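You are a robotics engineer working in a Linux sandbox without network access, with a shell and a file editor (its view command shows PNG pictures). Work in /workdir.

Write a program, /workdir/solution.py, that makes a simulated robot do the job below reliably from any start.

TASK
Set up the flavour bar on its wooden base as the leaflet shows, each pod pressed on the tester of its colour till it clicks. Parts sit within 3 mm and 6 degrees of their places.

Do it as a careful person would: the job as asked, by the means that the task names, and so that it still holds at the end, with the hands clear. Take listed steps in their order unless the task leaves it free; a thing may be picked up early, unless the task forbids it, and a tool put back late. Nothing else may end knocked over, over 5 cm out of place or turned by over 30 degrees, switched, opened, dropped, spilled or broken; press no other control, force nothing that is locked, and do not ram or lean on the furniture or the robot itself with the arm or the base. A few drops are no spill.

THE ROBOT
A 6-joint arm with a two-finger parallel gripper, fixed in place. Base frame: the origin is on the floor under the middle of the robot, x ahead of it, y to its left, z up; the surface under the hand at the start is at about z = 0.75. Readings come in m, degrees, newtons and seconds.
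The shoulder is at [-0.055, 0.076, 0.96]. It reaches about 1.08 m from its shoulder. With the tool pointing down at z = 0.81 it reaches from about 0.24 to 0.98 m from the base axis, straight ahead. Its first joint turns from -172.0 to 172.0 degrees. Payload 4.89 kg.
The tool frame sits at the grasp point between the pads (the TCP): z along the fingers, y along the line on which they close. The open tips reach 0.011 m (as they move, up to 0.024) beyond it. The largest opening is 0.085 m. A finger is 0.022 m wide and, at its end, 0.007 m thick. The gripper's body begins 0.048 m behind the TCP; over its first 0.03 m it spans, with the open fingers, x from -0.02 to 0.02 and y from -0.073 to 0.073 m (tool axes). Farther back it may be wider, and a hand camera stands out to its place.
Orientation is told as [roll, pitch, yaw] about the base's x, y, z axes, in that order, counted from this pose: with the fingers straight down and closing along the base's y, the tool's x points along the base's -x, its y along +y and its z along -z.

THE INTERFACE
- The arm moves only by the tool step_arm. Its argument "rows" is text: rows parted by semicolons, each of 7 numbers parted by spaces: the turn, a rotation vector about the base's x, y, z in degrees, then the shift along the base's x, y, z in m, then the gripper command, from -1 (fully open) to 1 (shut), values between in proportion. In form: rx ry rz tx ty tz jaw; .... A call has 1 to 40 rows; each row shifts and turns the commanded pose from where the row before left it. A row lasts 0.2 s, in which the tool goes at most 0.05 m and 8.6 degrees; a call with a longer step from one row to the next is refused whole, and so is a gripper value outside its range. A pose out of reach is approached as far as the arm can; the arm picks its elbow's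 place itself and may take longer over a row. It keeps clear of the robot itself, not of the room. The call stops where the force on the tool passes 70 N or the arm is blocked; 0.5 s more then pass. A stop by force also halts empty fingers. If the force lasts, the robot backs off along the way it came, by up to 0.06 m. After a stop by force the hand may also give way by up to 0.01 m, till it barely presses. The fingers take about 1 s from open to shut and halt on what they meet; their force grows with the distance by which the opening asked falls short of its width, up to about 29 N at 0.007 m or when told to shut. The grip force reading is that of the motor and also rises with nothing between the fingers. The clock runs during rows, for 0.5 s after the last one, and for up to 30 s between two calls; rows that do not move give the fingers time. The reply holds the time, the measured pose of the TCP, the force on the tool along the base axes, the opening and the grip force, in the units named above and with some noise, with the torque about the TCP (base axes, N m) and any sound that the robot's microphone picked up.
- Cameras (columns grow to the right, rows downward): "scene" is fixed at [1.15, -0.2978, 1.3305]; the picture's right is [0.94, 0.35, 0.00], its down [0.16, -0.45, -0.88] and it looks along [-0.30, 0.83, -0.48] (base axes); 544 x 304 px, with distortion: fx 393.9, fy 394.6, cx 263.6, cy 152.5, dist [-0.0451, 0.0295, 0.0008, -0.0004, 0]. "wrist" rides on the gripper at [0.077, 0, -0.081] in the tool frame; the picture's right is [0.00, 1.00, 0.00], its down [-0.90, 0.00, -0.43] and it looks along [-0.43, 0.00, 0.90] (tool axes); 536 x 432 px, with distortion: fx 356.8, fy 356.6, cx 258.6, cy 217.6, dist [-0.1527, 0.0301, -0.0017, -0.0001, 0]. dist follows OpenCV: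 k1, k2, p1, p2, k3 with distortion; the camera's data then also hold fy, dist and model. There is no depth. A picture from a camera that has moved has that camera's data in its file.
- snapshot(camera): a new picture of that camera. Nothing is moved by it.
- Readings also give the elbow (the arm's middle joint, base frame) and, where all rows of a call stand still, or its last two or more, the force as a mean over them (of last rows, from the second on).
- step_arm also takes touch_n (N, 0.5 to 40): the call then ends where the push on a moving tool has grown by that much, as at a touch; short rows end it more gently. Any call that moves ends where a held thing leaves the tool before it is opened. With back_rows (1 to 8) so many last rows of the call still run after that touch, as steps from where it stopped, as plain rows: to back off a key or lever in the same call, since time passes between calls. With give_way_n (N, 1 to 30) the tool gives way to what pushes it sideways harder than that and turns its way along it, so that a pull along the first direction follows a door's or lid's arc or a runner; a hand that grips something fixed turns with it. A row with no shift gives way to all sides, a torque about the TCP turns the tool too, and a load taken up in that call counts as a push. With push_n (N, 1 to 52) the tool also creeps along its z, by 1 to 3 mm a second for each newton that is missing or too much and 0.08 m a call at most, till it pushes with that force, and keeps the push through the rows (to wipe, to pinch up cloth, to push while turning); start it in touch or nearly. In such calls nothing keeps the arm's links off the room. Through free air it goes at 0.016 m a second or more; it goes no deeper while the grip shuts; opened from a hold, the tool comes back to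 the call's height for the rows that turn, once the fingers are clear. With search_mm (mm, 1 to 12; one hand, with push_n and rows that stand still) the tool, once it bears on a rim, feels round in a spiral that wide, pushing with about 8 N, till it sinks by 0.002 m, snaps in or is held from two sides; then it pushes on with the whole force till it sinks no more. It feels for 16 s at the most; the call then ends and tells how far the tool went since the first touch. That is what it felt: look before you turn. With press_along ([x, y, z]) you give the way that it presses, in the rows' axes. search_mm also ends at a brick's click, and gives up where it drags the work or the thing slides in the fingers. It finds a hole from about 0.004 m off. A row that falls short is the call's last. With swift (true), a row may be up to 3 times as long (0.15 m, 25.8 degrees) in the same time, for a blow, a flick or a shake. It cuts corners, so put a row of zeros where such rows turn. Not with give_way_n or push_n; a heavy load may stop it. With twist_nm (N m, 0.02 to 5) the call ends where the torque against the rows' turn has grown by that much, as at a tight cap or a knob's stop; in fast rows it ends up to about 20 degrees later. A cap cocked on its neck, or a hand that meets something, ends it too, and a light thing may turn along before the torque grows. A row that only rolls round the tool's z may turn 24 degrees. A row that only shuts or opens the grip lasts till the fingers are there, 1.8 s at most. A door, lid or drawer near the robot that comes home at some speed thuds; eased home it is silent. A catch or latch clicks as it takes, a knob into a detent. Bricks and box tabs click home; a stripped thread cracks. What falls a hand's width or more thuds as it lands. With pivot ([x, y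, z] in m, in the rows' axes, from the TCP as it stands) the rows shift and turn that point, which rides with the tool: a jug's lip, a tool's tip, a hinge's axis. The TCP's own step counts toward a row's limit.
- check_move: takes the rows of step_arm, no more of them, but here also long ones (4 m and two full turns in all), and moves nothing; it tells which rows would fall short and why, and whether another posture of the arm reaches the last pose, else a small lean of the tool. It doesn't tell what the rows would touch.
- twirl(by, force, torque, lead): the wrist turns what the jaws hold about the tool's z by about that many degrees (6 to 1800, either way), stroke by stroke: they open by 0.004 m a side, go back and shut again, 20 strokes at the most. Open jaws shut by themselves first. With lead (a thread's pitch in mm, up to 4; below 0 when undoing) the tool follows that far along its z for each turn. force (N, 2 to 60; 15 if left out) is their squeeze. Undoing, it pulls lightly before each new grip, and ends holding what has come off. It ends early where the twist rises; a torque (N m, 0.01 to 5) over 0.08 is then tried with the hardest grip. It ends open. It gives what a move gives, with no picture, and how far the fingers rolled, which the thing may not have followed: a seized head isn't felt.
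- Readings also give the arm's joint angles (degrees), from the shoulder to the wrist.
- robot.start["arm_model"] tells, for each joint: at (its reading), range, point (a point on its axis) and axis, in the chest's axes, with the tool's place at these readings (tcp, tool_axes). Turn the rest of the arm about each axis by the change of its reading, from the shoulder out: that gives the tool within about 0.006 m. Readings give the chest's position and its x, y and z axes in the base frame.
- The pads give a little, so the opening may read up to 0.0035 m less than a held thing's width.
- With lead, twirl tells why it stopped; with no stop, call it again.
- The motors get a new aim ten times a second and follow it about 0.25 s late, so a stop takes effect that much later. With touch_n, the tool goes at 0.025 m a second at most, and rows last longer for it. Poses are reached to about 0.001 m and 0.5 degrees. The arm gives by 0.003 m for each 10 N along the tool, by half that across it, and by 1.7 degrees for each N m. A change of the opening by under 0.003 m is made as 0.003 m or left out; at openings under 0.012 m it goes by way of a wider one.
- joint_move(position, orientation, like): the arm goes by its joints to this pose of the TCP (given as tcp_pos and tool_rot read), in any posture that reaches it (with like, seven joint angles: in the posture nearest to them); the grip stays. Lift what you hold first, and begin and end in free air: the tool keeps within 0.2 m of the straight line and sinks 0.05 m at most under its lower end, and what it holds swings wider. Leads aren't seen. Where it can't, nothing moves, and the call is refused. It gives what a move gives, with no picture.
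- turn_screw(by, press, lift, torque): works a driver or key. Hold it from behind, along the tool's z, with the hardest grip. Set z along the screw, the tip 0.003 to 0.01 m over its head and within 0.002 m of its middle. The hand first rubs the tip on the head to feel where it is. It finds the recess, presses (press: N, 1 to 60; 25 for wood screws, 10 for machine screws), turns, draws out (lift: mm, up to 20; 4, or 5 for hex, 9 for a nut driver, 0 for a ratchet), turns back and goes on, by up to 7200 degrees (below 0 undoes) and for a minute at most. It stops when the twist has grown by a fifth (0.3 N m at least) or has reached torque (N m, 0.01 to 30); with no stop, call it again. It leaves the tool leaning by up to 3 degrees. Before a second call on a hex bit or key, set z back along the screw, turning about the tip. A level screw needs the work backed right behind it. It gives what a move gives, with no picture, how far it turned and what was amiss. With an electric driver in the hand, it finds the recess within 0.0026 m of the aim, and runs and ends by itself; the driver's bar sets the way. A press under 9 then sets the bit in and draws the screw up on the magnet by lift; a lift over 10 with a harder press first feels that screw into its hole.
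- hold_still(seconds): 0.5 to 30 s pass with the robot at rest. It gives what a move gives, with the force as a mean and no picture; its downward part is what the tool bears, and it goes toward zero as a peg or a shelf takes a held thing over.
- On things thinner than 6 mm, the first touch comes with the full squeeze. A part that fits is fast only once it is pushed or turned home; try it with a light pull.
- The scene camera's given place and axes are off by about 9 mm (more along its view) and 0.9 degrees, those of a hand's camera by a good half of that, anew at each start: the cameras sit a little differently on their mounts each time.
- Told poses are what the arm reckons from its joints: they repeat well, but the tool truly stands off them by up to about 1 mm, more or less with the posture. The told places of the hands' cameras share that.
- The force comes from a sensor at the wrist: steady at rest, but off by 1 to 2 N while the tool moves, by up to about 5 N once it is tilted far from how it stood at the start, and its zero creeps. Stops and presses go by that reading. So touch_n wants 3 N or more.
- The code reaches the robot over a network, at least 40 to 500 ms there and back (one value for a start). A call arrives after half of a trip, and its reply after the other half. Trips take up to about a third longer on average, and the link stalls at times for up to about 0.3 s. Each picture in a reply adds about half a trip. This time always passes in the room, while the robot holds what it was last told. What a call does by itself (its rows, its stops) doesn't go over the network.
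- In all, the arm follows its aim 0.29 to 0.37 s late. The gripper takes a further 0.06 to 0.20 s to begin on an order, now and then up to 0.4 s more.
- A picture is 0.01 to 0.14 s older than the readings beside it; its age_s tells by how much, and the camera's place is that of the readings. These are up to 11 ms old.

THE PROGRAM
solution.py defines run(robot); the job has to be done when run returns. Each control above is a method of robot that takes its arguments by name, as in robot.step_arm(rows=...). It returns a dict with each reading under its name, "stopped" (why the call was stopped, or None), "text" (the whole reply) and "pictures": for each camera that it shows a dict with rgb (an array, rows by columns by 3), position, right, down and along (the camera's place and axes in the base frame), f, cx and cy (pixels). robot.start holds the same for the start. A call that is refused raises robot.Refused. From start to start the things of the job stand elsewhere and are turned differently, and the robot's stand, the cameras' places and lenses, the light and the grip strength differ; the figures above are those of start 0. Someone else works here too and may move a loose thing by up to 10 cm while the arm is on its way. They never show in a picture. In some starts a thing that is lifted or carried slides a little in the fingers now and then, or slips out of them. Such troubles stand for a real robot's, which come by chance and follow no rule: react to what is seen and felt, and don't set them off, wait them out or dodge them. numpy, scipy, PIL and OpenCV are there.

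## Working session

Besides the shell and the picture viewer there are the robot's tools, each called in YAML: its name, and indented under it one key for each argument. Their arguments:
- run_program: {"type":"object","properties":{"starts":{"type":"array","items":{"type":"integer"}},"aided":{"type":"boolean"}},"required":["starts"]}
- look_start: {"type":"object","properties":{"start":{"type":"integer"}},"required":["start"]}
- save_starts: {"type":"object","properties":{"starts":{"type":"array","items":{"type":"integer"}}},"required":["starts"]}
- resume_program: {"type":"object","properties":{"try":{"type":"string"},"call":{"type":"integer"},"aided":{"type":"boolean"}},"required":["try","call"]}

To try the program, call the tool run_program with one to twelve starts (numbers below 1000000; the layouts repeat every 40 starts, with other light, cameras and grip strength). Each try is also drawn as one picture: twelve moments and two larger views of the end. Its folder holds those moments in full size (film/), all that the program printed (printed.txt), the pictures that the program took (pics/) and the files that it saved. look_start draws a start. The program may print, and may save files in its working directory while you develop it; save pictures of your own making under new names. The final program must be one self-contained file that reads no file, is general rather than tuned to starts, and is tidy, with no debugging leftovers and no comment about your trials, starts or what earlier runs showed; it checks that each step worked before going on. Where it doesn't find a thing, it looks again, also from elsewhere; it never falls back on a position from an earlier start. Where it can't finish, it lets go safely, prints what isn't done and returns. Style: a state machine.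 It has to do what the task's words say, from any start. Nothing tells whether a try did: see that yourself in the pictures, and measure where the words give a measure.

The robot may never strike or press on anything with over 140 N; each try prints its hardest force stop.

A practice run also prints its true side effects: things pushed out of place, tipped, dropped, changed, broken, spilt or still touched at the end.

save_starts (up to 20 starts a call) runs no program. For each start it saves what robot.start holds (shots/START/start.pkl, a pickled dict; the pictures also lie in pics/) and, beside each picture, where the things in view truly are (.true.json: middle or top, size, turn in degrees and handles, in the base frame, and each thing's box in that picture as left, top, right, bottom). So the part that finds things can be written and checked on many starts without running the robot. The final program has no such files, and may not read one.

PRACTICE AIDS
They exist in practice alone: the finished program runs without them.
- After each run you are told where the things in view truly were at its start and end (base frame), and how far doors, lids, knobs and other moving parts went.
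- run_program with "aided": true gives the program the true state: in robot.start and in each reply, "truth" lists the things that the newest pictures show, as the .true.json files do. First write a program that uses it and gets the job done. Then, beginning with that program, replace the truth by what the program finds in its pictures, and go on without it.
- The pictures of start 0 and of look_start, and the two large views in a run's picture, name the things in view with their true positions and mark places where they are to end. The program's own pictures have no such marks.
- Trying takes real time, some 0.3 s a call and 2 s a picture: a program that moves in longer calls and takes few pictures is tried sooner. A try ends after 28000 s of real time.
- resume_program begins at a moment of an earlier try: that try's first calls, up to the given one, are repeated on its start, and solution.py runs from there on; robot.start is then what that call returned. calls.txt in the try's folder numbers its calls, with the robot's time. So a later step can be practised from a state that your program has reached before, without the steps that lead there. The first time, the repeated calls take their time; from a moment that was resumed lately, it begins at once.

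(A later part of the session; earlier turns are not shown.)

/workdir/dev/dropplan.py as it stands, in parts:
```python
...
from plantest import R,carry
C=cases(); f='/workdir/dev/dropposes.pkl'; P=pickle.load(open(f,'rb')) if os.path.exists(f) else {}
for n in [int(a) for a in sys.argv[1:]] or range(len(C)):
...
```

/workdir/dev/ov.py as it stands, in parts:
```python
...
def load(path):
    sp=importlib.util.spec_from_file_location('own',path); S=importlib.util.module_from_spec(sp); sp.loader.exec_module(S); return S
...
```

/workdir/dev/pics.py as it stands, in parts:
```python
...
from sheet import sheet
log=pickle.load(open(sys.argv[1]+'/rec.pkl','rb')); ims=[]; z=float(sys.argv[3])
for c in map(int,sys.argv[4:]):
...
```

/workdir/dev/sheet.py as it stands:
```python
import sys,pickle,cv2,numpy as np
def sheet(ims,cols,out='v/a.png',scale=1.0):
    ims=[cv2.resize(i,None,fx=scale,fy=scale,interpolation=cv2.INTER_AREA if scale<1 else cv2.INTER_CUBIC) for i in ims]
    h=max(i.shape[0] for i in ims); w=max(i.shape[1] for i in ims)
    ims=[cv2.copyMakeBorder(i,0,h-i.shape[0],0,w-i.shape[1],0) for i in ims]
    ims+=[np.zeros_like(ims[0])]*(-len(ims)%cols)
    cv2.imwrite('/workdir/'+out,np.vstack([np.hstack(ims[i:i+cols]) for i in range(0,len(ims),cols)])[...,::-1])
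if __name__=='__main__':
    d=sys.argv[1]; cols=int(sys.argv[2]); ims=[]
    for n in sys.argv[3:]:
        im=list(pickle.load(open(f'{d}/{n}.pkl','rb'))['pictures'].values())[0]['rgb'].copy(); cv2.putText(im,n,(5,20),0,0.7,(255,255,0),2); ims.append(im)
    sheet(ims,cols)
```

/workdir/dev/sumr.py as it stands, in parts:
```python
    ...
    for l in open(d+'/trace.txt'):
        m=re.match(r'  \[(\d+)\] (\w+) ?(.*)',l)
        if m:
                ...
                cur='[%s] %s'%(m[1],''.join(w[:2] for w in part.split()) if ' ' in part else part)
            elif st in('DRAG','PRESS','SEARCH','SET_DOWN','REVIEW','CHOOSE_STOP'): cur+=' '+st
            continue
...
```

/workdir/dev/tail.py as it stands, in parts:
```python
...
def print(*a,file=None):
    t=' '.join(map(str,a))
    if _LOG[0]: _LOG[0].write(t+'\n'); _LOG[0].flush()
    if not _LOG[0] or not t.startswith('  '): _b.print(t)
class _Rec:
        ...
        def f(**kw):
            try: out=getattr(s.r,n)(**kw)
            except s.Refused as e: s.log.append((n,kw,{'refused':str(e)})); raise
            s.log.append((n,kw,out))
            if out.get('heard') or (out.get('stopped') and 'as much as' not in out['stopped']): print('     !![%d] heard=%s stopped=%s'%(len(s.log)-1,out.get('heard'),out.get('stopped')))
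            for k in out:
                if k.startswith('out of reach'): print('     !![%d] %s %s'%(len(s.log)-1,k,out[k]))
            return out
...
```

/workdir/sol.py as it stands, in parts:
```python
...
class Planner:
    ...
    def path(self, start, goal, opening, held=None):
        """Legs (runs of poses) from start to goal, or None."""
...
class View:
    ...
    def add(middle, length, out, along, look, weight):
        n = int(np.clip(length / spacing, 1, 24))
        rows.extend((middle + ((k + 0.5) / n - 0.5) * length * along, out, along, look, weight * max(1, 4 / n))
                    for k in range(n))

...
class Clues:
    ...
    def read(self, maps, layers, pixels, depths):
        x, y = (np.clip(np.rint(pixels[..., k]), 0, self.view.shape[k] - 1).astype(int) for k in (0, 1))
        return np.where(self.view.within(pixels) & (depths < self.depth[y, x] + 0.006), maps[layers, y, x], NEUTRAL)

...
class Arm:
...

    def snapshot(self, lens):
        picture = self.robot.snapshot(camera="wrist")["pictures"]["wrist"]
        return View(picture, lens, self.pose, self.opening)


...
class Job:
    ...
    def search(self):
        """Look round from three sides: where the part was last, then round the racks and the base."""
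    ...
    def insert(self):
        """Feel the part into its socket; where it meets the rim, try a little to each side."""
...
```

run_program:
  starts: [3,5,7,9,13,14]
  aided: true

```text
start 3: the program ran to its end; ended at 2652 s after 1132 calls; force stops 0; side effects: none; picture: runs/015_start3/film.png
truly, at the start (base frame, m): flavour bar base middle [0.725, 0.488, 0.765], turned 139.0 degrees; tobacco plate middle [0.868, 0.24, 0.78], turned -39.0 degrees; tobacco tester middle [0.535, 0.67, 0.796], turned -45.0 degrees; menthol plate middle [0.796, 0.298, 0.78], turned -39.0 degrees; menthol tester middle [0.6, 0.605, 0.796], turned -45.0 degrees; vanilla plate middle [0.903, 0.211, 0.78], turned -39.0 degrees; vanilla tester middle [0.502, 0.703, 0.796], turned -45.0 degrees; cherry plate middle [0.832, 0.269, 0.78], turned -39.0 degrees; cherry tester middle [0.567, 0.638, 0.796], turned -45.0 degrees; grooved post middle [0.847, 0.323, 0.834], turned -39.0 degrees; grooved post middle [0.917, 0.266, 0.834], turned -39.0 degrees; header board middle [0.919, 0.34, 0.788], turned -39.0 degrees; tobacco pod middle [0.577, 0.501, 0.759], turned -123.0 degrees; menthol pod middle [0.518, 0.526, 0.756], turned -158.0 degrees; vanilla pod middle [0.487, 0.623, 0.781], turned -45.0 degrees; cherry pod middle [0.405, 0.638, 0.756], turned 13.0 degrees
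truly, at the end (base frame, m): flavour bar base middle [0.725, 0.488, 0.765], turned 139.0 degrees; tobacco plate middle [0.81, 0.467, 0.787], turned 139.0 degrees; tobacco tester middle [0.785, 0.439, 0.799], turned 139.0 degrees; menthol plate middle [0.772, 0.5, 0.793], turned -41.0 degrees; menthol tester middle [0.6, 0.606, 0.796], turned -45.0 degrees; vanilla plate middle [0.731, 0.535, 0.787], turned 139.0 degrees; vanilla tester middle [0.707, 0.507, 0.799], turned -41.0 degrees; cherry plate middle [0.738, 0.466, 0.779], turned 13.0 degrees; cherry tester middle [0.668, 0.541, 0.799], turned 139.0 degrees; grooved post middle [0.634, 0.518, 0.835], turned -41.0 degrees; grooved post middle [0.766, 0.402, 0.835], turned -41.0 degrees; header board middle [0.785, 0.336, 0.771], turned 31.0 degrees; tobacco pod middle [0.785, 0.439, 0.848], turned 138.0 degrees; menthol pod middle [0.518, 0.526, 0.756], turned -158.0 degrees; vanilla pod middle [0.707, 0.507, 0.848], turned -41.0 degrees; cherry pod middle [0.668, 0.541, 0.848], turned 139.0 degrees
menthol plate: it has slipped out of the fingers
menthol plate: it is no longer where it was
cherry plate: it has slipped out of the fingers
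menthol plate: it is not in its socket
cherry plate: the fingers did not close on it
menthol plate: it is no longer where it was
menthol plate: it is not where it was seen
menthol plate: it is not in its socket
cherry plate: it is not where it was seen
cherry plate: it is not to be seen
menthol plate: it is not where it was seen
menthol plate: it is not where it was seen
menthol plate: it does not go home
cherry plate: the fingers did not close on it
menthol tester: it does not go in
menthol tester: it does not go in
menthol tester: it does not go in
vanilla tester: it has slipped out of the fingers
menthol tester: it does not go in
menthol tester: it does not go in
menthol tester: it does not go in
menthol tester: the hand has met something on its way
menthol tester: it does not go in
menthol tester: it does not go in
post: it has slipped out of the fingers
post: it is not where it was seen
header: it has slipped out of the fingers
header: there is no room to take it
header: there is no room to take it
header: there is no room to take it
header: there is no room to take it
header: there is no room to take it
Not done: menthol plate, cherry plate, menthol tester, menthol pod, header
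calls 1133 pics 291 cpu 851 clock 2651.6

start 5: the program ran to its end; ended at 1688 s after 696 calls; force stops 0; side effects: none; picture: runs/015_start5/film.png
truly, at the start (base frame, m): flavour bar base middle [0.669, 0.342, 0.764], turned 49.0 degrees; tobacco plate middle [0.822, 0.199, 0.78], turned -45.0 degrees; tobacco tester middle [0.499, 0.635, 0.796], turned -45.0 degrees; menthol plate middle [0.757, 0.264, 0.78], turned -45.0 degrees; menthol tester middle [0.564, 0.57, 0.796], turned -45.0 degrees; vanilla plate middle [0.854, 0.167, 0.78], turned -45.0 degrees; vanilla tester middle [0.467, 0.668, 0.796], turned -45.0 degrees; cherry plate middle [0.789, 0.232, 0.78], turned -45.0 degrees; cherry tester middle [0.532, 0.602, 0.796], turned -45.0 degrees; grooved post middle [0.81, 0.284, 0.834], turned -45.0 degrees; grooved post middle [0.873, 0.22, 0.834], turned -45.0 degrees; header board middle [0.883, 0.293, 0.788], turned -45.0 degrees; tobacco pod middle [0.583, 0.499, 0.759], turned -103.0 degrees; menthol pod middle [0.484, 0.555, 0.781], turned -45.0 degrees; vanilla pod middle [0.452, 0.588, 0.781], turned -45.0 degrees; cherry pod middle [0.381, 0.585, 0.756], turned 64.0 degrees
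truly, at the end (base frame, m): flavour bar base middle [0.669, 0.342, 0.764], turned 49.0 degrees; tobacco plate middle [0.647, 0.256, 0.784], turned 49.0 degrees; tobacco tester middle [0.62, 0.281, 0.796], turned 49.0 degrees; menthol plate middle [0.413, 0.336, 0.752], turned 129.0 degrees; menthol tester middle [0.654, 0.32, 0.797], turned 49.0 degrees; vanilla plate middle [0.716, 0.334, 0.786], turned 49.0 degrees; vanilla tester middle [0.688, 0.36, 0.798], turned 50.0 degrees; cherry plate middle [0.75, 0.375, 0.787], turned 49.0 degrees; cherry tester middle [0.721, 0.399, 0.799], turned 50.0 degrees; grooved post middle [0.698, 0.432, 0.835], turned -131.0 degrees; grooved post middle [0.582, 0.299, 0.833], turned -131.0 degrees; header board middle [0.824, 0.288, 0.773], turned -32.0 degrees; tobacco pod middle [0.619, 0.28, 0.845], turned 50.0 degrees; menthol pod middle [0.653, 0.32, 0.846], turned -130.0 degrees; vanilla pod middle [0.687, 0.359, 0.847], turned -130.0 degrees; cherry pod middle [0.721, 0.398, 0.847], turned 50.0 degrees
menthol plate: it has slipped out of the fingers
cherry plate: it has slipped out of the fingers
menthol plate: the fingers did not close on it
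menthol plate: the fingers did not close on it
menthol plate: the fingers did not close on it
menthol plate: it is not to be seen
menthol plate: the fingers did not close on it
tobacco tester: it has slipped out of the fingers
tobacco pod: it has slipped out of the fingers
post: it has slipped out of the fingers
post: it is not where it was seen
post: it is not where it was seen
header: it has slipped out of the fingers
header: a pose was out of reach
header: a pose was out of reach
header: a pose was out of reach
header: a pose was out of reach
header: a pose was out of reach
header: a pose was out of reach
Not done: menthol plate, header
calls 697 pics 197 cpu 181 clock 1687.0

start 7: the program ran to its end; ended at 2534 s after 1044 calls; force stops 0; side effects: none; picture: runs/015_start7/film.png
truly, at the start (base frame, m): flavour bar base middle [0.738, 0.443, 0.764], turned 55.0 degrees; tobacco plate middle [0.86, 0.237, 0.78], turned -47.0 degrees; tobacco tester middle [0.533, 0.678, 0.796], turned -49.0 degrees; menthol plate middle [0.798, 0.304, 0.78], turned -47.0 degrees; menthol tester middle [0.594, 0.609, 0.796], turned -49.0 degrees; vanilla plate middle [0.892, 0.203, 0.78], turned -47.0 degrees; vanilla tester middle [0.502, 0.712, 0.796], turned -49.0 degrees; cherry plate middle [0.829, 0.27, 0.78], turned -47.0 degrees; cherry tester middle [0.563, 0.644, 0.796], turned -49.0 degrees; grooved post middle [0.852, 0.321, 0.834], turned -47.0 degrees; grooved post middle [0.913, 0.255, 0.834], turned -47.0 degrees; header board middle [0.926, 0.328, 0.788], turned -47.0 degrees; tobacco pod middle [0.544, 0.565, 0.781], turned -49.0 degrees; menthol pod middle [0.488, 0.555, 0.756], turned 7.0 degrees; vanilla pod middle [0.632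, 0.57, 0.759], turned -154.0 degrees; cherry pod middle [0.452, 0.668, 0.781], turned -49.0 degrees
truly, at the end (base frame, m): flavour bar base middle [0.737, 0.443, 0.764], turned 55.0 degrees; tobacco plate middle [0.726, 0.356, 0.785], turned 55.0 degrees; tobacco tester middle [0.694, 0.378, 0.797], turned 57.0 degrees; menthol plate middle [0.531, 0.319, 0.752], turned -59.0 degrees; menthol tester middle [0.724, 0.421, 0.798], turned 55.0 degrees; vanilla plate middle [0.441, 0.411, 0.752], turned -2.0 degrees; vanilla tester middle [0.753, 0.463, 0.798], turned -125.0 degrees; cherry plate middle [0.814, 0.484, 0.787], turned 55.0 degrees; cherry tester middle [0.546, 0.425, 0.762], turned 38.0 degrees; grooved post middle [0.655, 0.392, 0.833], turned -125.0 degrees; grooved post middle [0.756, 0.536, 0.835], turned 55.0 degrees; header board middle [0.705, 0.462, 0.902], turned 55.0 degrees; tobacco pod middle [0.694, 0.377, 0.846], turned -123.0 degrees; menthol pod middle [0.724, 0.42, 0.846], turned 55.0 degrees; vanilla pod middle [0.753, 0.463, 0.847], turned 56.0 degrees; cherry pod middle [0.452, 0.668, 0.781], turned -49.0 degrees
menthol plate: it has slipped out of the fingers
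menthol plate: the fingers did not close on it
vanilla plate: it has slipped out of the fingers
menthol plate: stopped in row 8: the held thing left the tool; the commanded pose is now the measured one
menthol plate: the fingers did not close on it
menthol plate: the fingers did not close on it
menthol plate: it is not where it was seen
vanilla plate: the fingers did not close on it
menthol plate: the fingers did not close on it
menthol plate: the fingers did not close on it
vanilla plate: the fingers did not close on it
vanilla plate: it is no longer where it was
vanilla tester: stopped in row 10: the held thing left the tool; the commanded pose is now the measured one
cherry tester: it has slipped out of the fingers
cherry tester: there is no free way
cherry tester: there is no free way
cherry tester: there is no free way
cherry tester: there is no free way
cherry tester: there is no free way
cherry tester: there is no free way
cherry tester: there is no free way
tobacco pod: it has slipped out of the fingers
tobacco pod: stopped in row 13: the held thing left the tool; the commanded pose is now the measured one
menthol pod: it is not where it was seen
vanilla pod: it is not where it was seen
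post: it has slipped out of the fingers
post: it is no longer where it was
post: the fingers did not close on it
post: it is no longer where it was
post: it is no longer where it was
post: the fingers did not close on it
post: the fingers did not close on it
post: it is no longer where it was
header: it has slipped out of the fingers
header: the fingers did not close on it
header: it is no longer where it was
header: it is not in its socket
Not done: menthol plate, vanilla plate, cherry tester, cherry pod
calls 1045 pics 344 cpu 648 clock 2533.8

start 9: the program ran to its end; ended at 1702 s after 803 calls; force stops 0; side effects: none; picture: runs/015_start9/film.png
truly, at the start (base frame, m): flavour bar base middle [0.703, 0.349, 0.764], turned 31.0 degrees; tobacco plate middle [0.857, 0.164, 0.78], turned -45.0 degrees; tobacco tester middle [0.525, 0.601, 0.796], turned -33.0 degrees; menthol plate middle [0.792, 0.229, 0.78], turned -45.0 degrees; menthol tester middle [0.602, 0.551, 0.796], turned -33.0 degrees; vanilla plate middle [0.89, 0.132, 0.78], turned -45.0 degrees; vanilla tester middle [0.487, 0.626, 0.796], turned -33.0 degrees; cherry plate middle [0.824, 0.197, 0.78], turned -45.0 degrees; cherry tester middle [0.564, 0.576, 0.796], turned -33.0 degrees; grooved post middle [0.845, 0.248, 0.834], turned -45.0 degrees; grooved post middle [0.909, 0.185, 0.834], turned -45.0 degrees; header board middle [0.919, 0.258, 0.788], turned -45.0 degrees; tobacco pod middle [0.482, 0.496, 0.756], turned 50.0 degrees; menthol pod middle [0.527, 0.52, 0.781], turned -33.0 degrees; vanilla pod middle [0.601, 0.462, 0.759], turned 40.0 degrees; cherry pod middle [0.418, 0.609, 0.759], turned 54.0 degrees
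truly, at the end (base frame, m): flavour bar base middle [0.7, 0.352, 0.764], turned 31.0 degrees; tobacco plate middle [0.654, 0.277, 0.784], turned 31.0 degrees; tobacco tester middle [0.634, 0.31, 0.797], turned 31.0 degrees; menthol plate middle [0.429, 0.331, 0.752], turned 37.0 degrees; menthol tester middle [0.678, 0.337, 0.797], turned -149.0 degrees; vanilla plate middle [0.742, 0.331, 0.786], turned 31.0 degrees; vanilla tester middle [0.723, 0.364, 0.798], turned 31.0 degrees; cherry plate middle [0.787, 0.357, 0.787], turned 31.0 degrees; cherry tester middle [0.767, 0.391, 0.799], turned 31.0 degrees; grooved post middle [0.603, 0.338, 0.833], turned 31.0 degrees; grooved post middle [0.754, 0.43, 0.836], turned -149.0 degrees; header board middle [0.676, 0.382, 0.902], turned 32.0 degrees; tobacco pod middle [0.633, 0.309, 0.845], turned 31.0 degrees; menthol pod middle [0.678, 0.336, 0.846], turned -149.0 degrees; vanilla pod middle [0.722, 0.363, 0.847], turned -149.0 degrees; cherry pod middle [0.766, 0.39, 0.847], turned 31.0 degrees
tobacco plate: it has slipped out of the fingers
menthol plate: it has slipped out of the fingers
menthol plate: the fingers did not close on it
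menthol plate: the fingers did not close on it
menthol plate: it is not to be seen
menthol plate: the fingers did not close on it
menthol plate: the fingers did not close on it
menthol tester: it has slipped out of the fingers
menthol tester: it is not where it was seen
vanilla pod: it is not where it was seen
vanilla pod: it has slipped out of the fingers
post: it has slipped out of the fingers
post: it is no longer where it was
post: it is not where it was seen
post: the fingers did not close on it
post: the fingers did not close on it
post: it is no longer where it was
post: it is not in its socket
header: it has slipped out of the fingers
header: the fingers did not close on it
header: the fingers met something
header: the fingers did not close on it
header: there is no free way
header: there is no free way
header: there is no free way
header: there is no free way
header: there is no free way
Not done: menthol plate
calls 804 pics 244 cpu 251 clock 1701.8

start 13: the program ran to its end; ended at 2017 s after 879 calls; force stops 0; side effects: none; picture: runs/015_start13/film.png
truly, at the start (base frame, m): flavour bar base middle [0.692, 0.506, 0.765], turned 80.0 degrees; tobacco plate middle [0.827, 0.269, 0.78], turned -48.0 degrees; tobacco tester middle [0.497, 0.71, 0.796], turned -46.0 degrees; menthol plate middle [0.765, 0.337, 0.78], turned -48.0 degrees; menthol tester middle [0.561, 0.643, 0.796], turned -46.0 degrees; vanilla plate middle [0.858, 0.235, 0.78], turned -48.0 degrees; vanilla tester middle [0.465, 0.743, 0.796], turned -46.0 degrees; cherry plate middle [0.796, 0.303, 0.78], turned -48.0 degrees; cherry tester middle [0.529, 0.676, 0.796], turned -46.0 degrees; grooved post middle [0.819, 0.353, 0.834], turned -48.0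 degrees; grooved post middle [0.88, 0.287, 0.834], turned -48.0 degrees; header board middle [0.893, 0.36, 0.788], turned -48.0 degrees; tobacco pod middle [0.513, 0.597, 0.781], turned -46.0 degrees; menthol pod middle [0.568, 0.572, 0.759], turned 46.0 degrees; vanilla pod middle [0.451, 0.588, 0.756], turned 93.0 degrees; cherry pod middle [0.485, 0.557, 0.756], turned 16.0 degrees
truly, at the end (base frame, m): flavour bar base middle [0.691, 0.505, 0.765], turned 80.0 degrees; tobacco plate middle [0.717, 0.421, 0.787], turned 80.0 degrees; tobacco tester middle [0.68, 0.429, 0.799], turned 81.0 degrees; menthol plate middle [0.425, 0.404, 0.752], turned 134.0 degrees; menthol tester middle [0.689, 0.479, 0.799], turned 80.0 degrees; vanilla plate middle [0.526, 0.404, 0.752], turned 7.0 degrees; vanilla tester middle [0.698, 0.531, 0.799], turned 82.0 degrees; cherry plate middle [0.744, 0.575, 0.787], turned 80.0 degrees; cherry tester middle [0.707, 0.582, 0.799], turned 81.0 degrees; grooved post middle [0.638, 0.426, 0.835], turned 80.0 degrees; grooved post middle [0.669, 0.599, 0.835], turned -100.0 degrees; header board middle [0.677, 0.508, 0.807], turned 81.0 degrees; tobacco pod middle [0.68, 0.428, 0.848], turned -99.0 degrees; menthol pod middle [0.689, 0.479, 0.848], turned 78.0 degrees; vanilla pod middle [0.698, 0.531, 0.848], turned 81.0 degrees; cherry pod middle [0.707, 0.582, 0.848], turned 81.0 degrees
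menthol plate: it has slipped out of the fingers
vanilla plate: it has slipped out of the fingers
vanilla plate: the fingers did not close on it
menthol plate: the fingers did not close on it
vanilla plate: the fingers did not close on it
menthol plate: it is not where it was seen
menthol plate: it is not to be seen
vanilla plate: the fingers did not close on it
menthol plate: the fingers did not close on it
menthol plate: it is not to be seen
vanilla plate: the fingers did not close on it
vanilla plate: the fingers did not close on it
vanilla plate: the fingers did not close on it
vanilla tester: it has slipped out of the fingers
tobacco pod: it has slipped out of the fingers
tobacco pod: there is no room to take it
tobacco pod: there is no room to take it
post: it has slipped out of the fingers
post: it sticks on the way in
post: it sticks on the way in
post: it sticks on the way in
header: it has slipped out of the fingers
header: there is no room to take it
header: there is no room to take it
header: there is no room to take it
header: there is no room to take it
header: there is no room to take it
header: there is no room to take it
header: there is no room to take it
header: there is no room to take it
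Not done: menthol plate, vanilla plate, header
calls 880 pics 274 cpu 828 clock 2017.1

start 14: the program ran to its end; ended at 1750 s after 796 calls; force stops 0; side effects: none; picture: runs/015_start14/film.png
truly, at the start (base frame, m): flavour bar base middle [0.722, 0.387, 0.764], turned -120.0 degrees; tobacco plate middle [0.892, 0.199, 0.78], turned -45.0 degrees; tobacco tester middle [0.57, 0.635, 0.796], turned -45.0 degrees; menthol plate middle [0.827, 0.264, 0.78], turned -45.0 degrees; menthol tester middle [0.635, 0.57, 0.796], turned -45.0 degrees; vanilla plate middle [0.925, 0.167, 0.78], turned -45.0 degrees; vanilla tester middle [0.537, 0.668, 0.796], turned -45.0 degrees; cherry plate middle [0.86, 0.232, 0.78], turned -45.0 degrees; cherry tester middle [0.602, 0.602, 0.796], turned -45.0 degrees; grooved post middle [0.88, 0.284, 0.834], turned -45.0 degrees; grooved post middle [0.944, 0.22, 0.834], turned -45.0 degrees; header board middle [0.954, 0.293, 0.788], turned -45.0 degrees; tobacco pod middle [0.645, 0.488, 0.759], turned 136.0 degrees; menthol pod middle [0.555, 0.555, 0.781], turned -45.0 degrees; vanilla pod middle [0.672, 0.535, 0.759], turned -174.0 degrees; cherry pod middle [0.44, 0.599, 0.756], turned -128.0 degrees
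truly, at the end (base frame, m): flavour bar base middle [0.722, 0.387, 0.764], turned -120.0 degrees; tobacco plate middle [0.771, 0.25, 0.772], turned 95.0 degrees; tobacco tester middle [0.759, 0.455, 0.799], turned -120.0 degrees; menthol plate middle [0.699, 0.43, 0.786], turned 60.0 degrees; menthol tester middle [0.733, 0.41, 0.798], turned -120.0 degrees; vanilla plate middle [0.675, 0.384, 0.785], turned -120.0 degrees; vanilla tester middle [0.708, 0.365, 0.797], turned -118.0 degrees; cherry plate middle [0.649, 0.338, 0.784], turned -120.0 degrees; cherry tester middle [0.682, 0.32, 0.797], turned -120.0 degrees; grooved post middle [0.711, 0.291, 0.833], turned -120.0 degrees; grooved post middle [0.786, 0.422, 0.784], turned -106.0 degrees; header board middle [0.954, 0.294, 0.788], turned -45.0 degrees; tobacco pod middle [0.759, 0.454, 0.847], turned -118.0 degrees; menthol pod middle [0.733, 0.41, 0.847], turned -120.0 degrees; vanilla pod middle [0.707, 0.364, 0.846], turned 63.0 degrees; cherry pod middle [0.682, 0.319, 0.845], turned 61.0 degrees
tobacco plate: it has slipped out of the fingers
tobacco plate: there is no room to take it
menthol plate: it has slipped out of the fingers
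tobacco plate: there is no room to take it
tobacco plate: there is no room to take it
tobacco plate: there is no room to take it
tobacco plate: there is no room to take it
tobacco plate: there is no room to take it
tobacco plate: there is no room to take it
tobacco plate: there is no room to take it
vanilla tester: it does not go in
cherry tester: it has slipped out of the fingers
tobacco pod: it has slipped out of the fingers
tobacco pod: stopped in row 4: the held thing left the tool; the commanded pose is now the measured one
post: it has slipped out of the fingers
post: it is no longer where it was
post: there is no room to take it
post: there is no room to take it
post: there is no room to take it
post: there is no room to take it
post: there is no room to take it
post: there is no room to take it
post: there is no room to take it
Not done: tobacco plate, post, header
calls 797 pics 244 cpu 413 clock 1749.4
```

```bash
cd /workdir
grep -n "menthol plate" runs/015_start5/trace.txt | head -5; awk '/INJECTED DROP menthol/{f=1} f{print} /INJECTED DROP tobacco tester/{exit}' runs/015_start5/trace.txt | grep -v "fit base\|rack  " | cut -c1-140 | head -150
```

```text
16:       stock [('tobacco plate', 23), ('menthol plate', -69), ('vanilla plate', 69), ('cherry plate', -23), ('post', 45), ('post', -45), ('header', 0)]
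45:  [41] LOCATE menthol plate
47:       fit menthol plate  0.89 n40 [ 0.1  0.1 -0.1 -0.1  0.1  0.1]
48:  [43] CHOOSE_GRASP menthol plate
50:  [43] APPROACH menthol plate
     ## INJECTED DROP menthol plate 11 14
     !![52] heard=thud stopped=None
       grip 0.0
menthol plate: it has slipped out of the fingers
  [56] RECOVER menthol plate
  [57] SEARCH menthol plate
       seek menthol plate True [642.8 153.3 752.8] up [  0.2 -10.   -0. ] None
  [63] INSPECT menthol plate
       fit menthol plate  0.96 n126 [-1.4  0.4 -1.1 -0.6 -1.   0. ]
       fit menthol plate  0.96 n126 [-1.4  0.4 -1.1 -0.6 -1.   0. ]
       fit menthol plate  0.61 n126 [-1.5 -2.7 -3.6  3.6  6.6 -0.8]
       fit menthol plate  0.61 n126 [-1.5 -2.7 -3.6  3.6  6.6 -0.8]
  [67] CHOOSE_GRASP menthol plate
  [67] CHOOSE_STOP menthol plate
       plan cost 9.6 w40 open52 tilt 2/0 lean 0.0 at [  0. -21.   0.] goal None 
  [69] APPROACH menthol plate
       fit menthol plate  0.92 n64 [ 0.1  0.6  0.2  0.5  0.6 -0.3]
  [72] GRASP menthol plate
       feel 5.0 False left 0.3  F [-0.1, 0.4, 0.5]
       grip 39.9
  [76] CARRY menthol plate
  [76] AIM menthol plate
       fit menthol plate  1.00 n42 [ 0.   0.   0.2 -0.1  0.2  0. ]
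       fit menthol plate  1.00 n42 [-0.1  0.   0.4 -0.1  0.3  0. ]
  [78] LAY menthol plate
       feel 4.0 True left 8.6 short 0.6 of 0.0 F [-0.7, 0.2, 1.3]
  [79] RELEASE menthol plate
  [81] LOCATE vanilla plate
       fit vanilla plate  0.92 n41 [ 0.  -0.1 -0.   0.  -0.   0.1]
  [83] CHOOSE_GRASP vanilla plate
       plan cost 0.4 w4 open16 tilt 10/9 lean 0.0 at [ 8.4  0.  26.2] goal base 
  [83] APPROACH vanilla plate
       fit vanilla plate  0.99 n56 [-0.  -0.  -0.1  0.  -0.1 -0. ]
  [86] GRASP vanilla plate
       feel 5.0 False left 0.6  F [-0.5, 0.2, 0.7]
       grip 4.0
  [90] CARRY vanilla plate
       fit vanilla plate  0.92 n45 [-0.6 -0.1 -0.1 -0.  -0.4 -0. ]
       fit vanilla plate  0.92 n45 [-1.1 -0.   0.1 -0.  -3.   0. ]
  [92] AIM vanilla plate
       fit vanilla plate  1.00 n45 [-0.2 -0.1 -0.1  0.1 -0.1 -0. ]
       fit vanilla plate  0.92 n45 [-1.3 -0.1  1.1  0.  -3.2 -0. ]
  [94] INSERT vanilla plate
       feel 4.0 True left 5.1 short -0.9 of 12.0 F [0.2, 0.2, 0.8]
  [96] RELEASE vanilla plate
  [98] CHECK vanilla plate
       fit vanilla plate  0.97 n56 [-0.1  0.1 -0.2  0.2 -0.3  0.5]
  [99] JUDGE vanilla plate
  [99] LOCATE cherry plate
       fit cherry plate   0.97 n41 [ 0.   0.   0.  -0.1  0.1 -0. ]
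  [101] CHOOSE_GRASP cherry plate
       plan cost 0.4 w4 open16 tilt 10/9 lean 0.0 at [ 8.4  0.  26.2] goal base 
  [101] APPROACH cherry plate
       fit cherry plate   0.84 n56 [-0.1  0.  -0.1  0.2  0.2 -0.3]
  [104] GRASP cherry plate
       feel 5.0 False left 0.5  F [-0.9, 0.2, 0.5]
       grip 4.0
  [108] CARRY cherry plate
     ## INJECTED DROP cherry plate 13 18
     !![110] heard=thud stopped=None
       grip 0.0
cherry plate: it has slipped out of the fingers
  [114] RECOVER cherry plate
  [115] SEARCH cherry plate
       seek cherry plate True [754.2 326.9 768.3] up [ 0.  -7.7  6.4] None
  [121] INSPECT cherry plate
       fit cherry plate   0.91 n116 [-1.4  1.2 -1.5 -2.5 -3.   0.3]
       fit cherry plate   0.90 n116 [-1.4  1.2 -1.5 -2.5 -3.   0.3]
       fit cherry plate   0.56 n119 [ 0.1  2.8  0.8 -1.4 -1.7 -0.3]
       fit cherry plate   0.56 n119 [ 0.1  2.8  0.8 -1.4 -1.7 -0.3]
  [125] CHOOSE_GRASP cherry plate
       plan cost 7.6 w40 open52 tilt 9/45 lean 0.0 at [  0.  -22.1  20.2] goal plate rack 
  [125] APPROACH cherry plate
       fit cherry plate   0.86 n48 [ 0.4 -0.   0.   0.1 -0.1 -0.1]
  [128] GRASP cherry plate
       feel 5.0 False left 0.6  F [-0.1, 0.5, -0.2]
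       grip 39.9
  [132] CARRY cherry plate
       fit cherry plate   0.83 n57 [ 1.5 -0.6  0.7  0.1 -0.1 -0. ]
       fit cherry plate   0.99 n64 [-1.7 -0.4  5.5  0.  12.2 -0.1]
  [134] AIM cherry plate
       fit cherry plate   0.91 n54 [ 0.1  0.2 -0.1  0.  -0.4  0. ]
       fit cherry plate   0.90 n59 [-0.7 -0.3  0.7  0.   9.7 -0. ]
  [136] INSERT cherry plate
       feel 4.0 True left 6.7 short 0.7 of 13.0 F [-1.5, 2.6, 0.6]
  [138] RELEASE cherry plate
  [140] LOCATE cherry plate
       fit cherry plate   0.98 n41 [ 0.1 -0.1  0.   0.1  0.3  0. ]
  [142] CHOOSE_GRASP cherry plate
       plan cost 0.4 w4 open16 tilt 10/9 lean 0.0 at [ 8.4  0.  26.2] goal base 
  [142] APPROACH cherry plate
       fit cherry plate   0.89 n56 [ 0.1 -0.2  0.   0.2  0.2  0.2]
  [145] GRASP cherry plate
       feel 5.0 False left 0.9  F [-0.6, -0.5, 0.5]
       grip 4.0
  [149] CARRY cherry plate
       fit cherry plate   0.93 n47 [ 0.  -0.3  0.  -0.  -0.1 -0. ]
       fit cherry plate   0.94 n45 [-0.8 -0.3  0.6 -0.  -0.1 -0. ]
  [151] AIM cherry plate
       fit cherry plate   0.85 n47 [ 0.1 -0.1  0.  -0.  -0.  -0. ]
       fit cherry plate   0.63 n47 [-0.5 -0.1  0.8 -0.  -1.1 -0. ]
  [153] INSERT cherry plate
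       feel 4.0 True left 6.9 short 0.9 of 12.0 F [0.4, 0.3, 0.6]
  [155] RELEASE cherry plate
  [157] CHECK cherry plate
       fit cherry plate   0.72 n56 [ 0.1  0.1  0.4  0.1  0.1 -0.2]
  [158] JUDGE cherry plate
  [158] INSPECT menthol plate
       fit menthol plate  0.95 n127 [ 0.8 -0.5 -0.6 -0.6 -1.2  0.6]
       fit menthol plate  0.95 n127 [ 0.8 -0.5 -0.6 -0.6 -1.2  0.6]
       fit menthol plate  0.46 n127 [ 0.4 -3.4 -1.  -1.1 -0.3  0.5]
       fit menthol plate  0.46 n127 [ 0.4 -3.4 -1.  -1.1 -0.3  0.5]
  [162] CHOOSE_GRASP menthol plate
       plan cost 5.9 w40 open52 tilt 55/35 lean 0.0 at [  0.  -20.2  47.3] goal base 
  [162] APPROACH menthol plate
       fit menthol plate  0.97 n64 [-0.1  0.2  0.4 -0.2  0.4  0.5]
  [165] GRASP menthol plate
       feel 5.0 False left 0.7  F [1.6, -2.0, -2.1]
       grip 0.0
menthol plate: the fingers did not close on it
  [169] RECOVER menthol plate
  [170] SEARCH menthol plate
       seek menthol plate True [413.  334.4 756.6] up [ 2.5 -9.7  0.6] None
  [176] INSPECT menthol plate
       fit menthol plate  0.75 n127 [ 0.8  0.8 -2.9  0.1  2.4  1.5]
       fit menthol plate  0.75 n127 [ 0.8  0.8 -2.9  0.1  2.4  1.5]
       fit menthol plate  0.37 n128 [ 0.4 -1.4 -1.3 -3.3 -0.   1.6]
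       fit menthol plate  0.37 n128 [ 0.4 -1.4 -1.3 -3.3 -0.   1.6]
  [180] CHOOSE_GRASP menthol plate
       plan cost 8.2 w40 open52 tilt 45/45 lean 0.0 at [  0.  -22.1  41.2] goal base flip
  [180] APPROACH menthol plate
       fit menthol plate  0.67 n64 [-0.3  0.6 -0.2  0.   0.1  1.1]
  [183] GRASP menthol plate
       feel 5.0 True left 2.8  F [1.7, -1.4, -1.1]
       grip 0.0
menthol plate: the fingers did not close on it
  [187] RECOVER menthol plate
  [188] SEARCH menthol plate
       seek menthol plate True [412.8 333.4 758.2] up [2.5 9.6 1.3] None
  [194] INSPECT menthol plate
       fit menthol plate  0.50 n128 [ 1.4  1.3 -0.6  0.   2.2 -1.1]
       fit menthol plate  0.50 n128 [ 1.4  1.3 -0.6  0.   2.2 -1.1]
       fit menthol plate  0.45 n128 [-2.   1.4 -0.7 -1.   0.1  0. ]
       fit menthol plate  0.45 n128 [-2.   1.4 -0.7 -0.9 -0.1  0.1]
  [198] CHOOSE_GRASP menthol plate
       plan cost 4.5 w40 open52 tilt 42/45 lean 0.0 at [ 0.  22.1 41.2] goal base 
  [198] APPROACH menthol plate
       fit menthol plate  0.60 n64 [ 1.1 -0.9 -0.2 -0.1  0.1 -2.4]
  [201] GRASP menthol plate
       feel 5.0 False left 0.2  F [0.9, -1.1, -1.0]
```

```bash
cd /workdir; cat > dev/insp.py <<'E'
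"""insp.py RUN_start.. : the first close look at each dropped part, with the outcome"""
import sys,re,pickle,cv2,numpy as np
sys.path.insert(0,'/workdir/dev')
from sheet import sheet
ims=[]
for d in sys.argv[1:]:
    L=open(d+'/trace.txt').read(); log=pickle.load(open(d+'/rec.pkl','rb'))
    for m in re.finditer(r'(INJECTED DROP) (\w+ ?[a-z]*)',L):
        name=m[2].strip(); k=re.search(r'\[(\d+)\] INSPECT '+name,L[m.end():])
        if not k: continue
        i=[i for i in range(int(k[1]),len(log)) if log[i][0]=='snapshot'][1]
        im=log[i][2]['pictures']['wrist']['rgb']; r=110 if name.split()[-1] in('plate','pod','tester') else 150
        im=cv2.resize(im[max(0,250-r):250+r,262-r:262+r],(230,230),interpolation=cv2.INTER_AREA); im=(255*(im/255.)**0.75).astype(np.uint8)
        cv2.putText(im,'%s %s %d'%(d.split('start')[1],name,i),(3,14),0,0.45,(0,0,255),1); ims.append(im)
sheet(ims,6)
E
python3 dev/insp.py runs/015_start{3,5,7,9,13,14}
```

```text
(no output)
```

View /workdir/v/a.png

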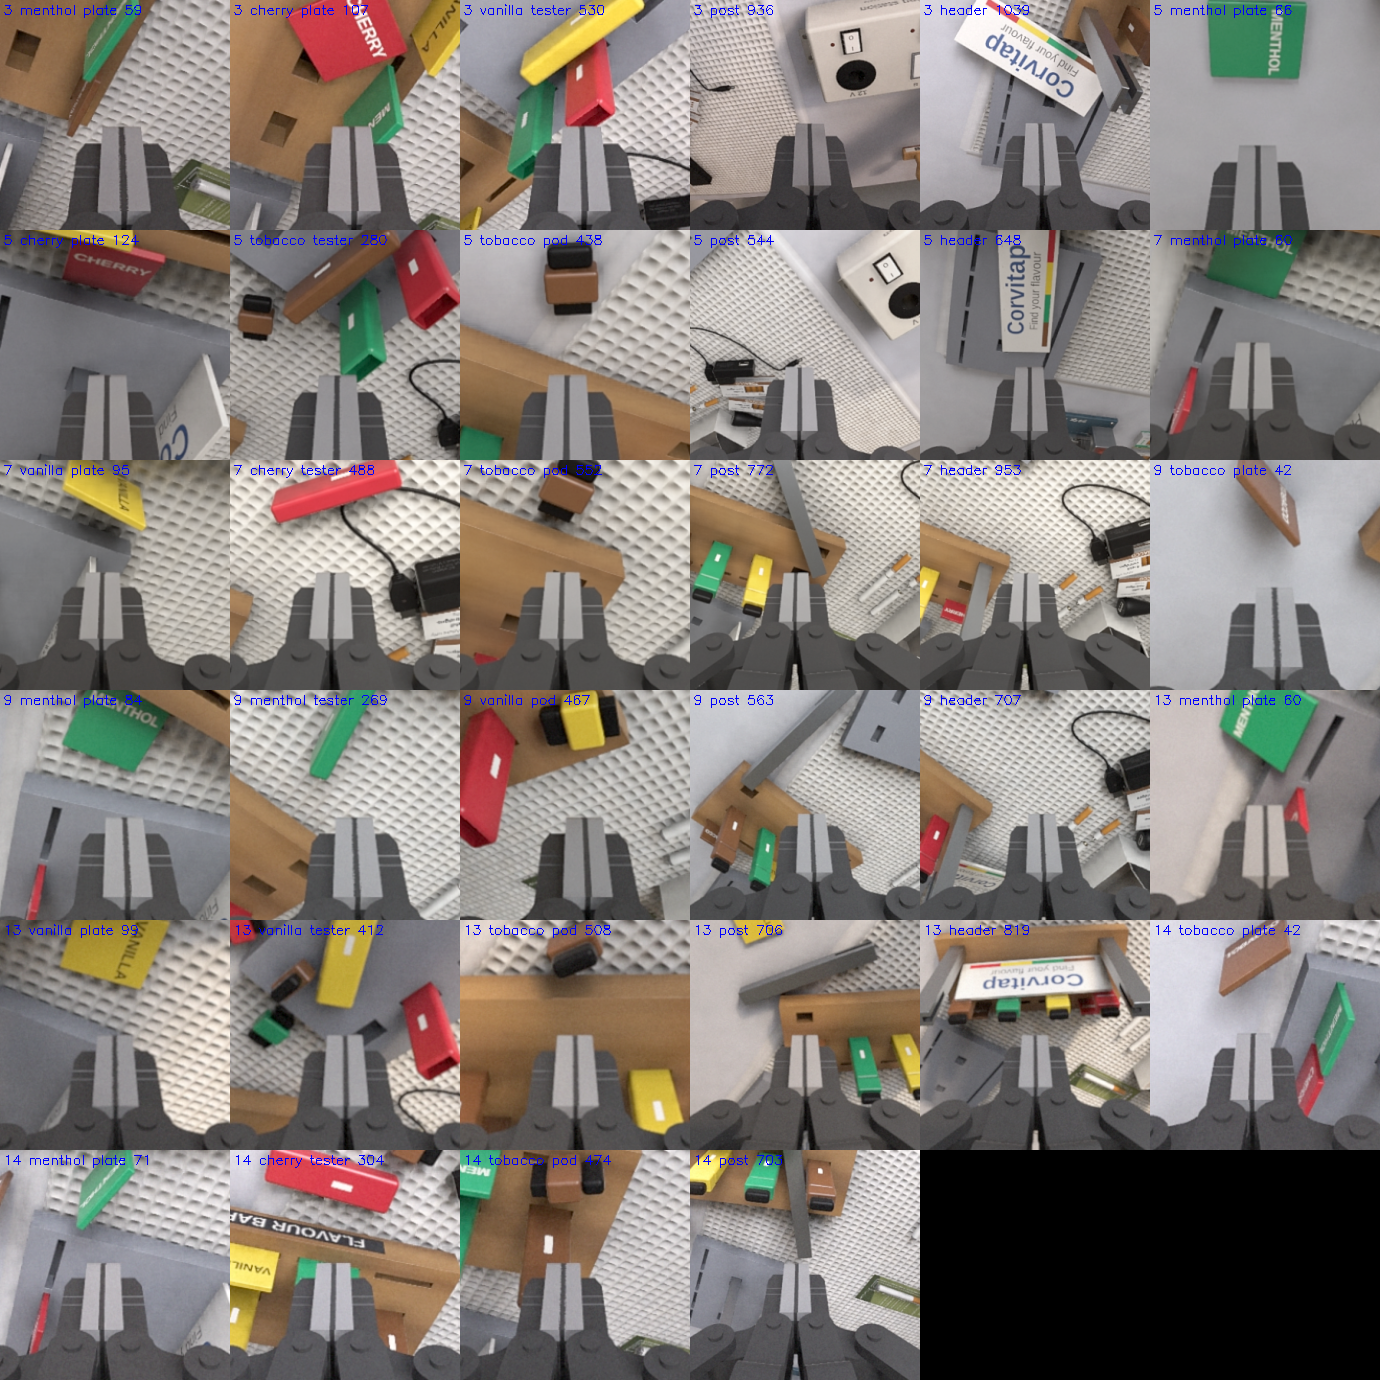

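```bash
cd /workdir; cat > dev/recsum.py <<'E'
"""recsum.py RUN.. : for each dropped part, one line: what followed (S=seek error mm, I=inspect score, P=plan, X=trouble)"""
import sys,re,pickle,numpy as np
def truth_at(log,i,name):
    name={'post':'grooved post','header':'header board'}.get(name,name)
    for k in range(min(i,len(log)-1),max(i-12,0),-1):
        t=log[k][2].get('truth'); t=t['things'] if isinstance(t,dict) else t
        c=[x for x in t or [] if x['name']==name]
        if c and log[k][0]=='snapshot': yield from c
short={'the fingers did not close on it':'NOGRIP','it is no longer where it was':'moved','it is not where it was seen':'notseen','there is no room to take it':'NOROOM','there is no free way':'NOWAY','it is not to be seen':'LOST','it has slipped out of the fingers':'slip','a pose was out of reach':'REACH','it is not in its socket':'nosock','the fingers met something':'met','it does not go in':'noin','it sticks on the way in':'sticks'}
for d in [a for a in sys.argv[1:]]:
    L=open(d+'/trace.txt').read().split('\n'); log=pickle.load(open(d+'/rec.pkl','rb')); out={}; on=set(); part=None
    for n,l in enumerate(L):
        m=re.match(r'  \[(\d+)\] (\w+) ?(.*)',l)
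        if m:
            call,st,part=int(m[1]),m[2],m[3]
            if part in on:
                if st=='INSPECT':
                    sc=[float(x) for k in L[n+1:n+5] for x in re.findall(r'fit [a-z ]+ ([\d.]+) n',k)]; out[part].append('I%.0f'%(100*max(sc or [0])))
                if st in('DRAG','JUDGE','SET_DOWN'): out[part].append(st[:4])
            continue
        m=re.match(r'([a-z ]+): (.*)',l)
        if m and (m[1] in on or 'slipped' in l or 'left the tool' in l):
            on.add(m[1]); out.setdefault(m[1],[]).append(short.get(m[2],'left' if 'left the tool' in l else m[2][:18]))
        m=re.match(r'\s+seek (.*) True \[(.*?)\] up \[(.*?)\] (.*)',l)
        if m and m[1]==part and part in on:
            p=np.array(m[2].split(),float); nx=next(int(x[1]) for k in L[n:]+['  [%d]'%len(log)] for x in [re.match(r'  \[(\d+)\]',k)] if x); T=list(truth_at(log,nx-1,part))
            t=min(T,key=lambda t:np.linalg.norm(np.array(t['centre'])*1e3-p),default=None)
            out[part].append('[%d]S'%call+('?' if t is None else '%.0f(z%.0f,t%d)'%(np.linalg.norm(np.array(t['centre'])*1e3-p),t['centre'][2]*1e3-750,t['tilt']))+('' if m[4]=='None' else 'sock'))
        m=re.match(r'\s+plan cost [\d.]+ w(\d+) open\d+ tilt (\S+) .* goal (\w+)',l)
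        if m and part in on: out[part].append('P%s:%s%s'%(m[1],m[2],{'None':'T','base':''}.get(m[3],'R' if 'rack' in l else '')))
    for k,v in out.items():
        s=' '.join(v); s=re.sub(r'(\b(?:\S+ ){2,5}?)\1+',r'{\1}* ',s+' '); print(d.split('start')[1],k+':',s)
E
python3 dev/recsum.py runs/015_start{3,5,7,9,13,14}
```

```text
3 menthol plate: slip [50]S6(z49,t1) I55 P4:17/0 moved I58 P4:17/10 JUDG nosock I55 P4:16/10 moved [179]S7(z43,t23) I38 notseen [208]S5(z43,t23)sock JUDG nosock I40 notseen [276]S8(z43,t23) I44 notseen [305]S4(z43,t23)sock JUDG it does not go hom 
3 cherry plate: slip [98]S1(z29,t90) I70 DRAG [151]S1(z29,t90) I77 P44:41/45T NOGRIP I40 notseen LOST I82 P44:6/10T NOGRIP [338]S1(z29,t90) I79 DRAG 
3 vanilla tester: slip [521]S0(z33,t90) I88 P13:35/55 JUDG 
3 post: slip [921]S610(z84,t0) I46 notseen P18:0/0 JUDG [956]S2(z60,t66) I76 P18:20/5T I98 P18:44/45 JUDG 
3 header: slip [1030]S2(z21,t71) I99 DRAG [1048]S1(z21,t71) I98 DRAG NOROOM I99 {DRAG NOROOM I98 }* DRAG [1087]S1(z21,t71) I97 DRAG [1105]S2(z21,t72) {I99 DRAG NOROOM }* 
5 menthol plate: slip [57]S3(z2,t90) I96 P40:2/0T I95 P40:55/35 NOGRIP [170]S5(z2,t90) I75 P40:45/45 NOGRIP [188]S7(z2,t90) I50 P40:42/45 NOGRIP LOST [231]S2(z2,t90) I96 P40:54/35 NOGRIP 
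5 cherry plate: slip [115]S3(z17,t54) I91 P40:9/45R P4:10/9 JUDG 
5 tobacco tester: slip [265]S3(z33,t90) I77 P13:43/46 JUDG 
5 tobacco pod: slip [429]S1(z6,t90) I85 P24:45/45 JUDG JUDG 
5 post: slip [529]S567(z84,t0) I41 notseen P18:0/1 JUDG [573]S442(z85,t1) I50 notseen [584]S1(z56,t69) I83 P18:17/60 JUDG 
5 header: slip [639]S1(z23,t90) I93 P60:36/90 REACH REACH REACH I95 P60:31/90 REACH REACH REACH 
7 menthol plate: slip [51]S3(z5,t90) I68 P40:6/0T NOGRIP I98 P40:2/0T left [137]S1(z2,t90) I91 P40:44/45 NOGRIP [167]S5(z2,t90) I82 P40:56/35 NOGRIP [203]S16(z2,t90) I43 notseen [276]S9(z2,t90) I69 P40:54/35 NOGRIP [312]S1(z2,t90) I97 P40:2/0T I98 P40:44/45 NOGRIP 
7 vanilla plate: slip [86]S1(z23,t90) {I90 DRAG }* I83 DRAG [238]S1(z5,t90) I81 DRAG [256]S3(z5,t90) I69 P44:7/10T NOGRIP I84 P44:2/0T I91 P40:44/45 NOGRIP [378]S6(z2,t90) I57 P40:40/35 moved 
7 vanilla tester: left [439]S1(z9,t90) I93 P24:15/0T I76 P24:55/35 JUDG 
7 cherry tester: slip [479]S0(z15,t90) I75 P13:1/0T {I0 NOWAY }* I97 NOWAY 
7 tobacco pod: slip [543]S2(z9,t90) I68 P24:10/10T left [564]S1(z6,t90) I86 P24:48/45 JUDG JUDG 
7 post: slip [763]S4(z27,t78) I60 P14:12/5T moved [779]S1(z27,t78) I64 P14:13/5T NOGRIP I67 P14:14/5T moved [813]S1(z27,t78) I63 P18:21/60 moved [833]S8(z27,t78) I59 P14:23/5T NOGRIP I54 P14:25/5T NOGRIP [877]S7(z27,t78) I65 P18:13/70 moved [897]S1(z27,t78) I66 P18:23/60 JUDG 
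7 header: slip [944]S345(z51,t0) I68 P60:19/0T NOGRIP [964]S23(z51,t0)sock P4:5/6 moved nosock [981]S146(z51,t0) I76 DRAG [999]S1(z51,t0) I95 P4:5/6 JUDG 
9 tobacco plate: slip [33]S1(z20,t90) I95 P4:45/46 JUDG 
9 menthol plate: slip [75]S1(z5,t90) I81 P40:1/0T I96 P40:45/45 NOGRIP [147]S7(z2,t90) I51 P40:35/35 NOGRIP LOST [190]S1(z2,t90) I94 P40:45/45 NOGRIP [208]S8(z2,t90) I55 P40:34/35 NOGRIP 
9 menthol tester: slip [260]S6(z15,t90) I44 notseen [307]S2(z15,t90) I78 P13:20/70R P24:0/1 JUDG 
9 vanilla pod: slip [458]S0(z34,t90) I78 P24:9/10T I74 P24:56/35 JUDG JUDG 
9 post: slip [554]S18(z20,t99) I51 P14:50/51 moved P18:0/1 JUDG [586]S19(z20,t99) I42 notseen [597]S14(z20,t99) I54 P14:52/41 NOGRIP [615]S4(z20,t99) I60 P14:42/61 NOGRIP [633]S290(z86,t1)sock P18:1/1 moved nosock [650]S1(z9,t91) I80 P18:45/45 JUDG 
9 header: slip [698]S223(z34,t90) I75 P60:9/87 NOGRIP [716]S54(z34,t90) I68 P60:39/87 met I71 P60:38/20T NOGRIP [746]S1(z20,t86) I94 P60:7/87 NOWAY NOWAY NOWAY I93 P60:6/87 NOWAY NOWAY JUDG 
13 menthol plate: slip [51]S2(z14,t125) I82 P40:35/0T I80 P40:44/45 NOGRIP [160]S6(z2,t90) I42 notseen LOST I88 P40:45/45 NOGRIP LOST 
13 vanilla plate: slip [90]S2(z5,t90) I73 P44:4/0T NOGRIP [140]S3(z5,t90) I74 P44:7/0T NOGRIP I85 P44:5/0T I79 P40:45/45 NOGRIP [228]S6(z2,t90) I67 P44:20/0T I87 P40:45/45 NOGRIP [303]S6(z2,t90) I69 P40:46/45 NOGRIP [327]S9(z2,t90) I73 P40:45/45R NOGRIP 
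13 vanilla tester: slip [403]S1(z27,t90) I66 DRAG [439]S2(z27,t90) I73 DRAG [457]S2(z27,t90) I76 P24:43/45 JUDG 
13 tobacco pod: slip [499]S4(z20,t0) I60 DRAG NOROOM I57 DRAG NOROOM I62 P24:2/0 JUDG JUDG 
13 post: slip [697]S2(z9,t89) I94 P18:44/45 sticks sticks sticks P18:0/0 JUDG I93 P18:44/45 JUDG 
13 header: slip [810]S3(z57,t12) I62 DRAG NOROOM I64 DRAG NOROOM I66 {DRAG NOROOM I84 }* DRAG NOROOM I81 DRAG NOROOM I79 DRAG NOROOM I82 DRAG NOROOM 
14 tobacco plate: slip [33]S0(z22,t180) I93 {DRAG NOROOM I94 }* DRAG NOROOM I95 DRAG NOROOM I94 DRAG NOROOM I95 DRAG NOROOM I93 DRAG NOROOM I90 DRAG NOROOM 
14 menthol plate: slip [62]S1(z25,t0) I93 P4:1/1 JUDG 
14 cherry tester: slip [295]S1(z9,t90) I84 DRAG [313]S3(z9,t86) I78 DRAG [331]S1(z8,t87) I86 DRAG [349]S3(z6,t90) I88 DRAG [367]S1(z6,t90) I88 P24:45/45 JUDG 
14 tobacco pod: slip [465]S0(z39,t89) I77 DRAG I66 DRAG [608]S1(z9,t90) I87 P24:2/0T I85 P24:55/35 left [644]S1(z6,t90) I89 P24:55/35 JUDG JUDG 
14 post: slip [694]S4(z34,t90) I83 P14:14/10T moved P18:0/1 JUDG [728]S579(z34,t90) I54 DRAG NOROOM I53 DRAG NOROOM I52 DRAG NOROOM I54 DRAG NOROOM I51 DRAG NOROOM I55 DRAG NOROOM I52 DRAG NOROOM 
```

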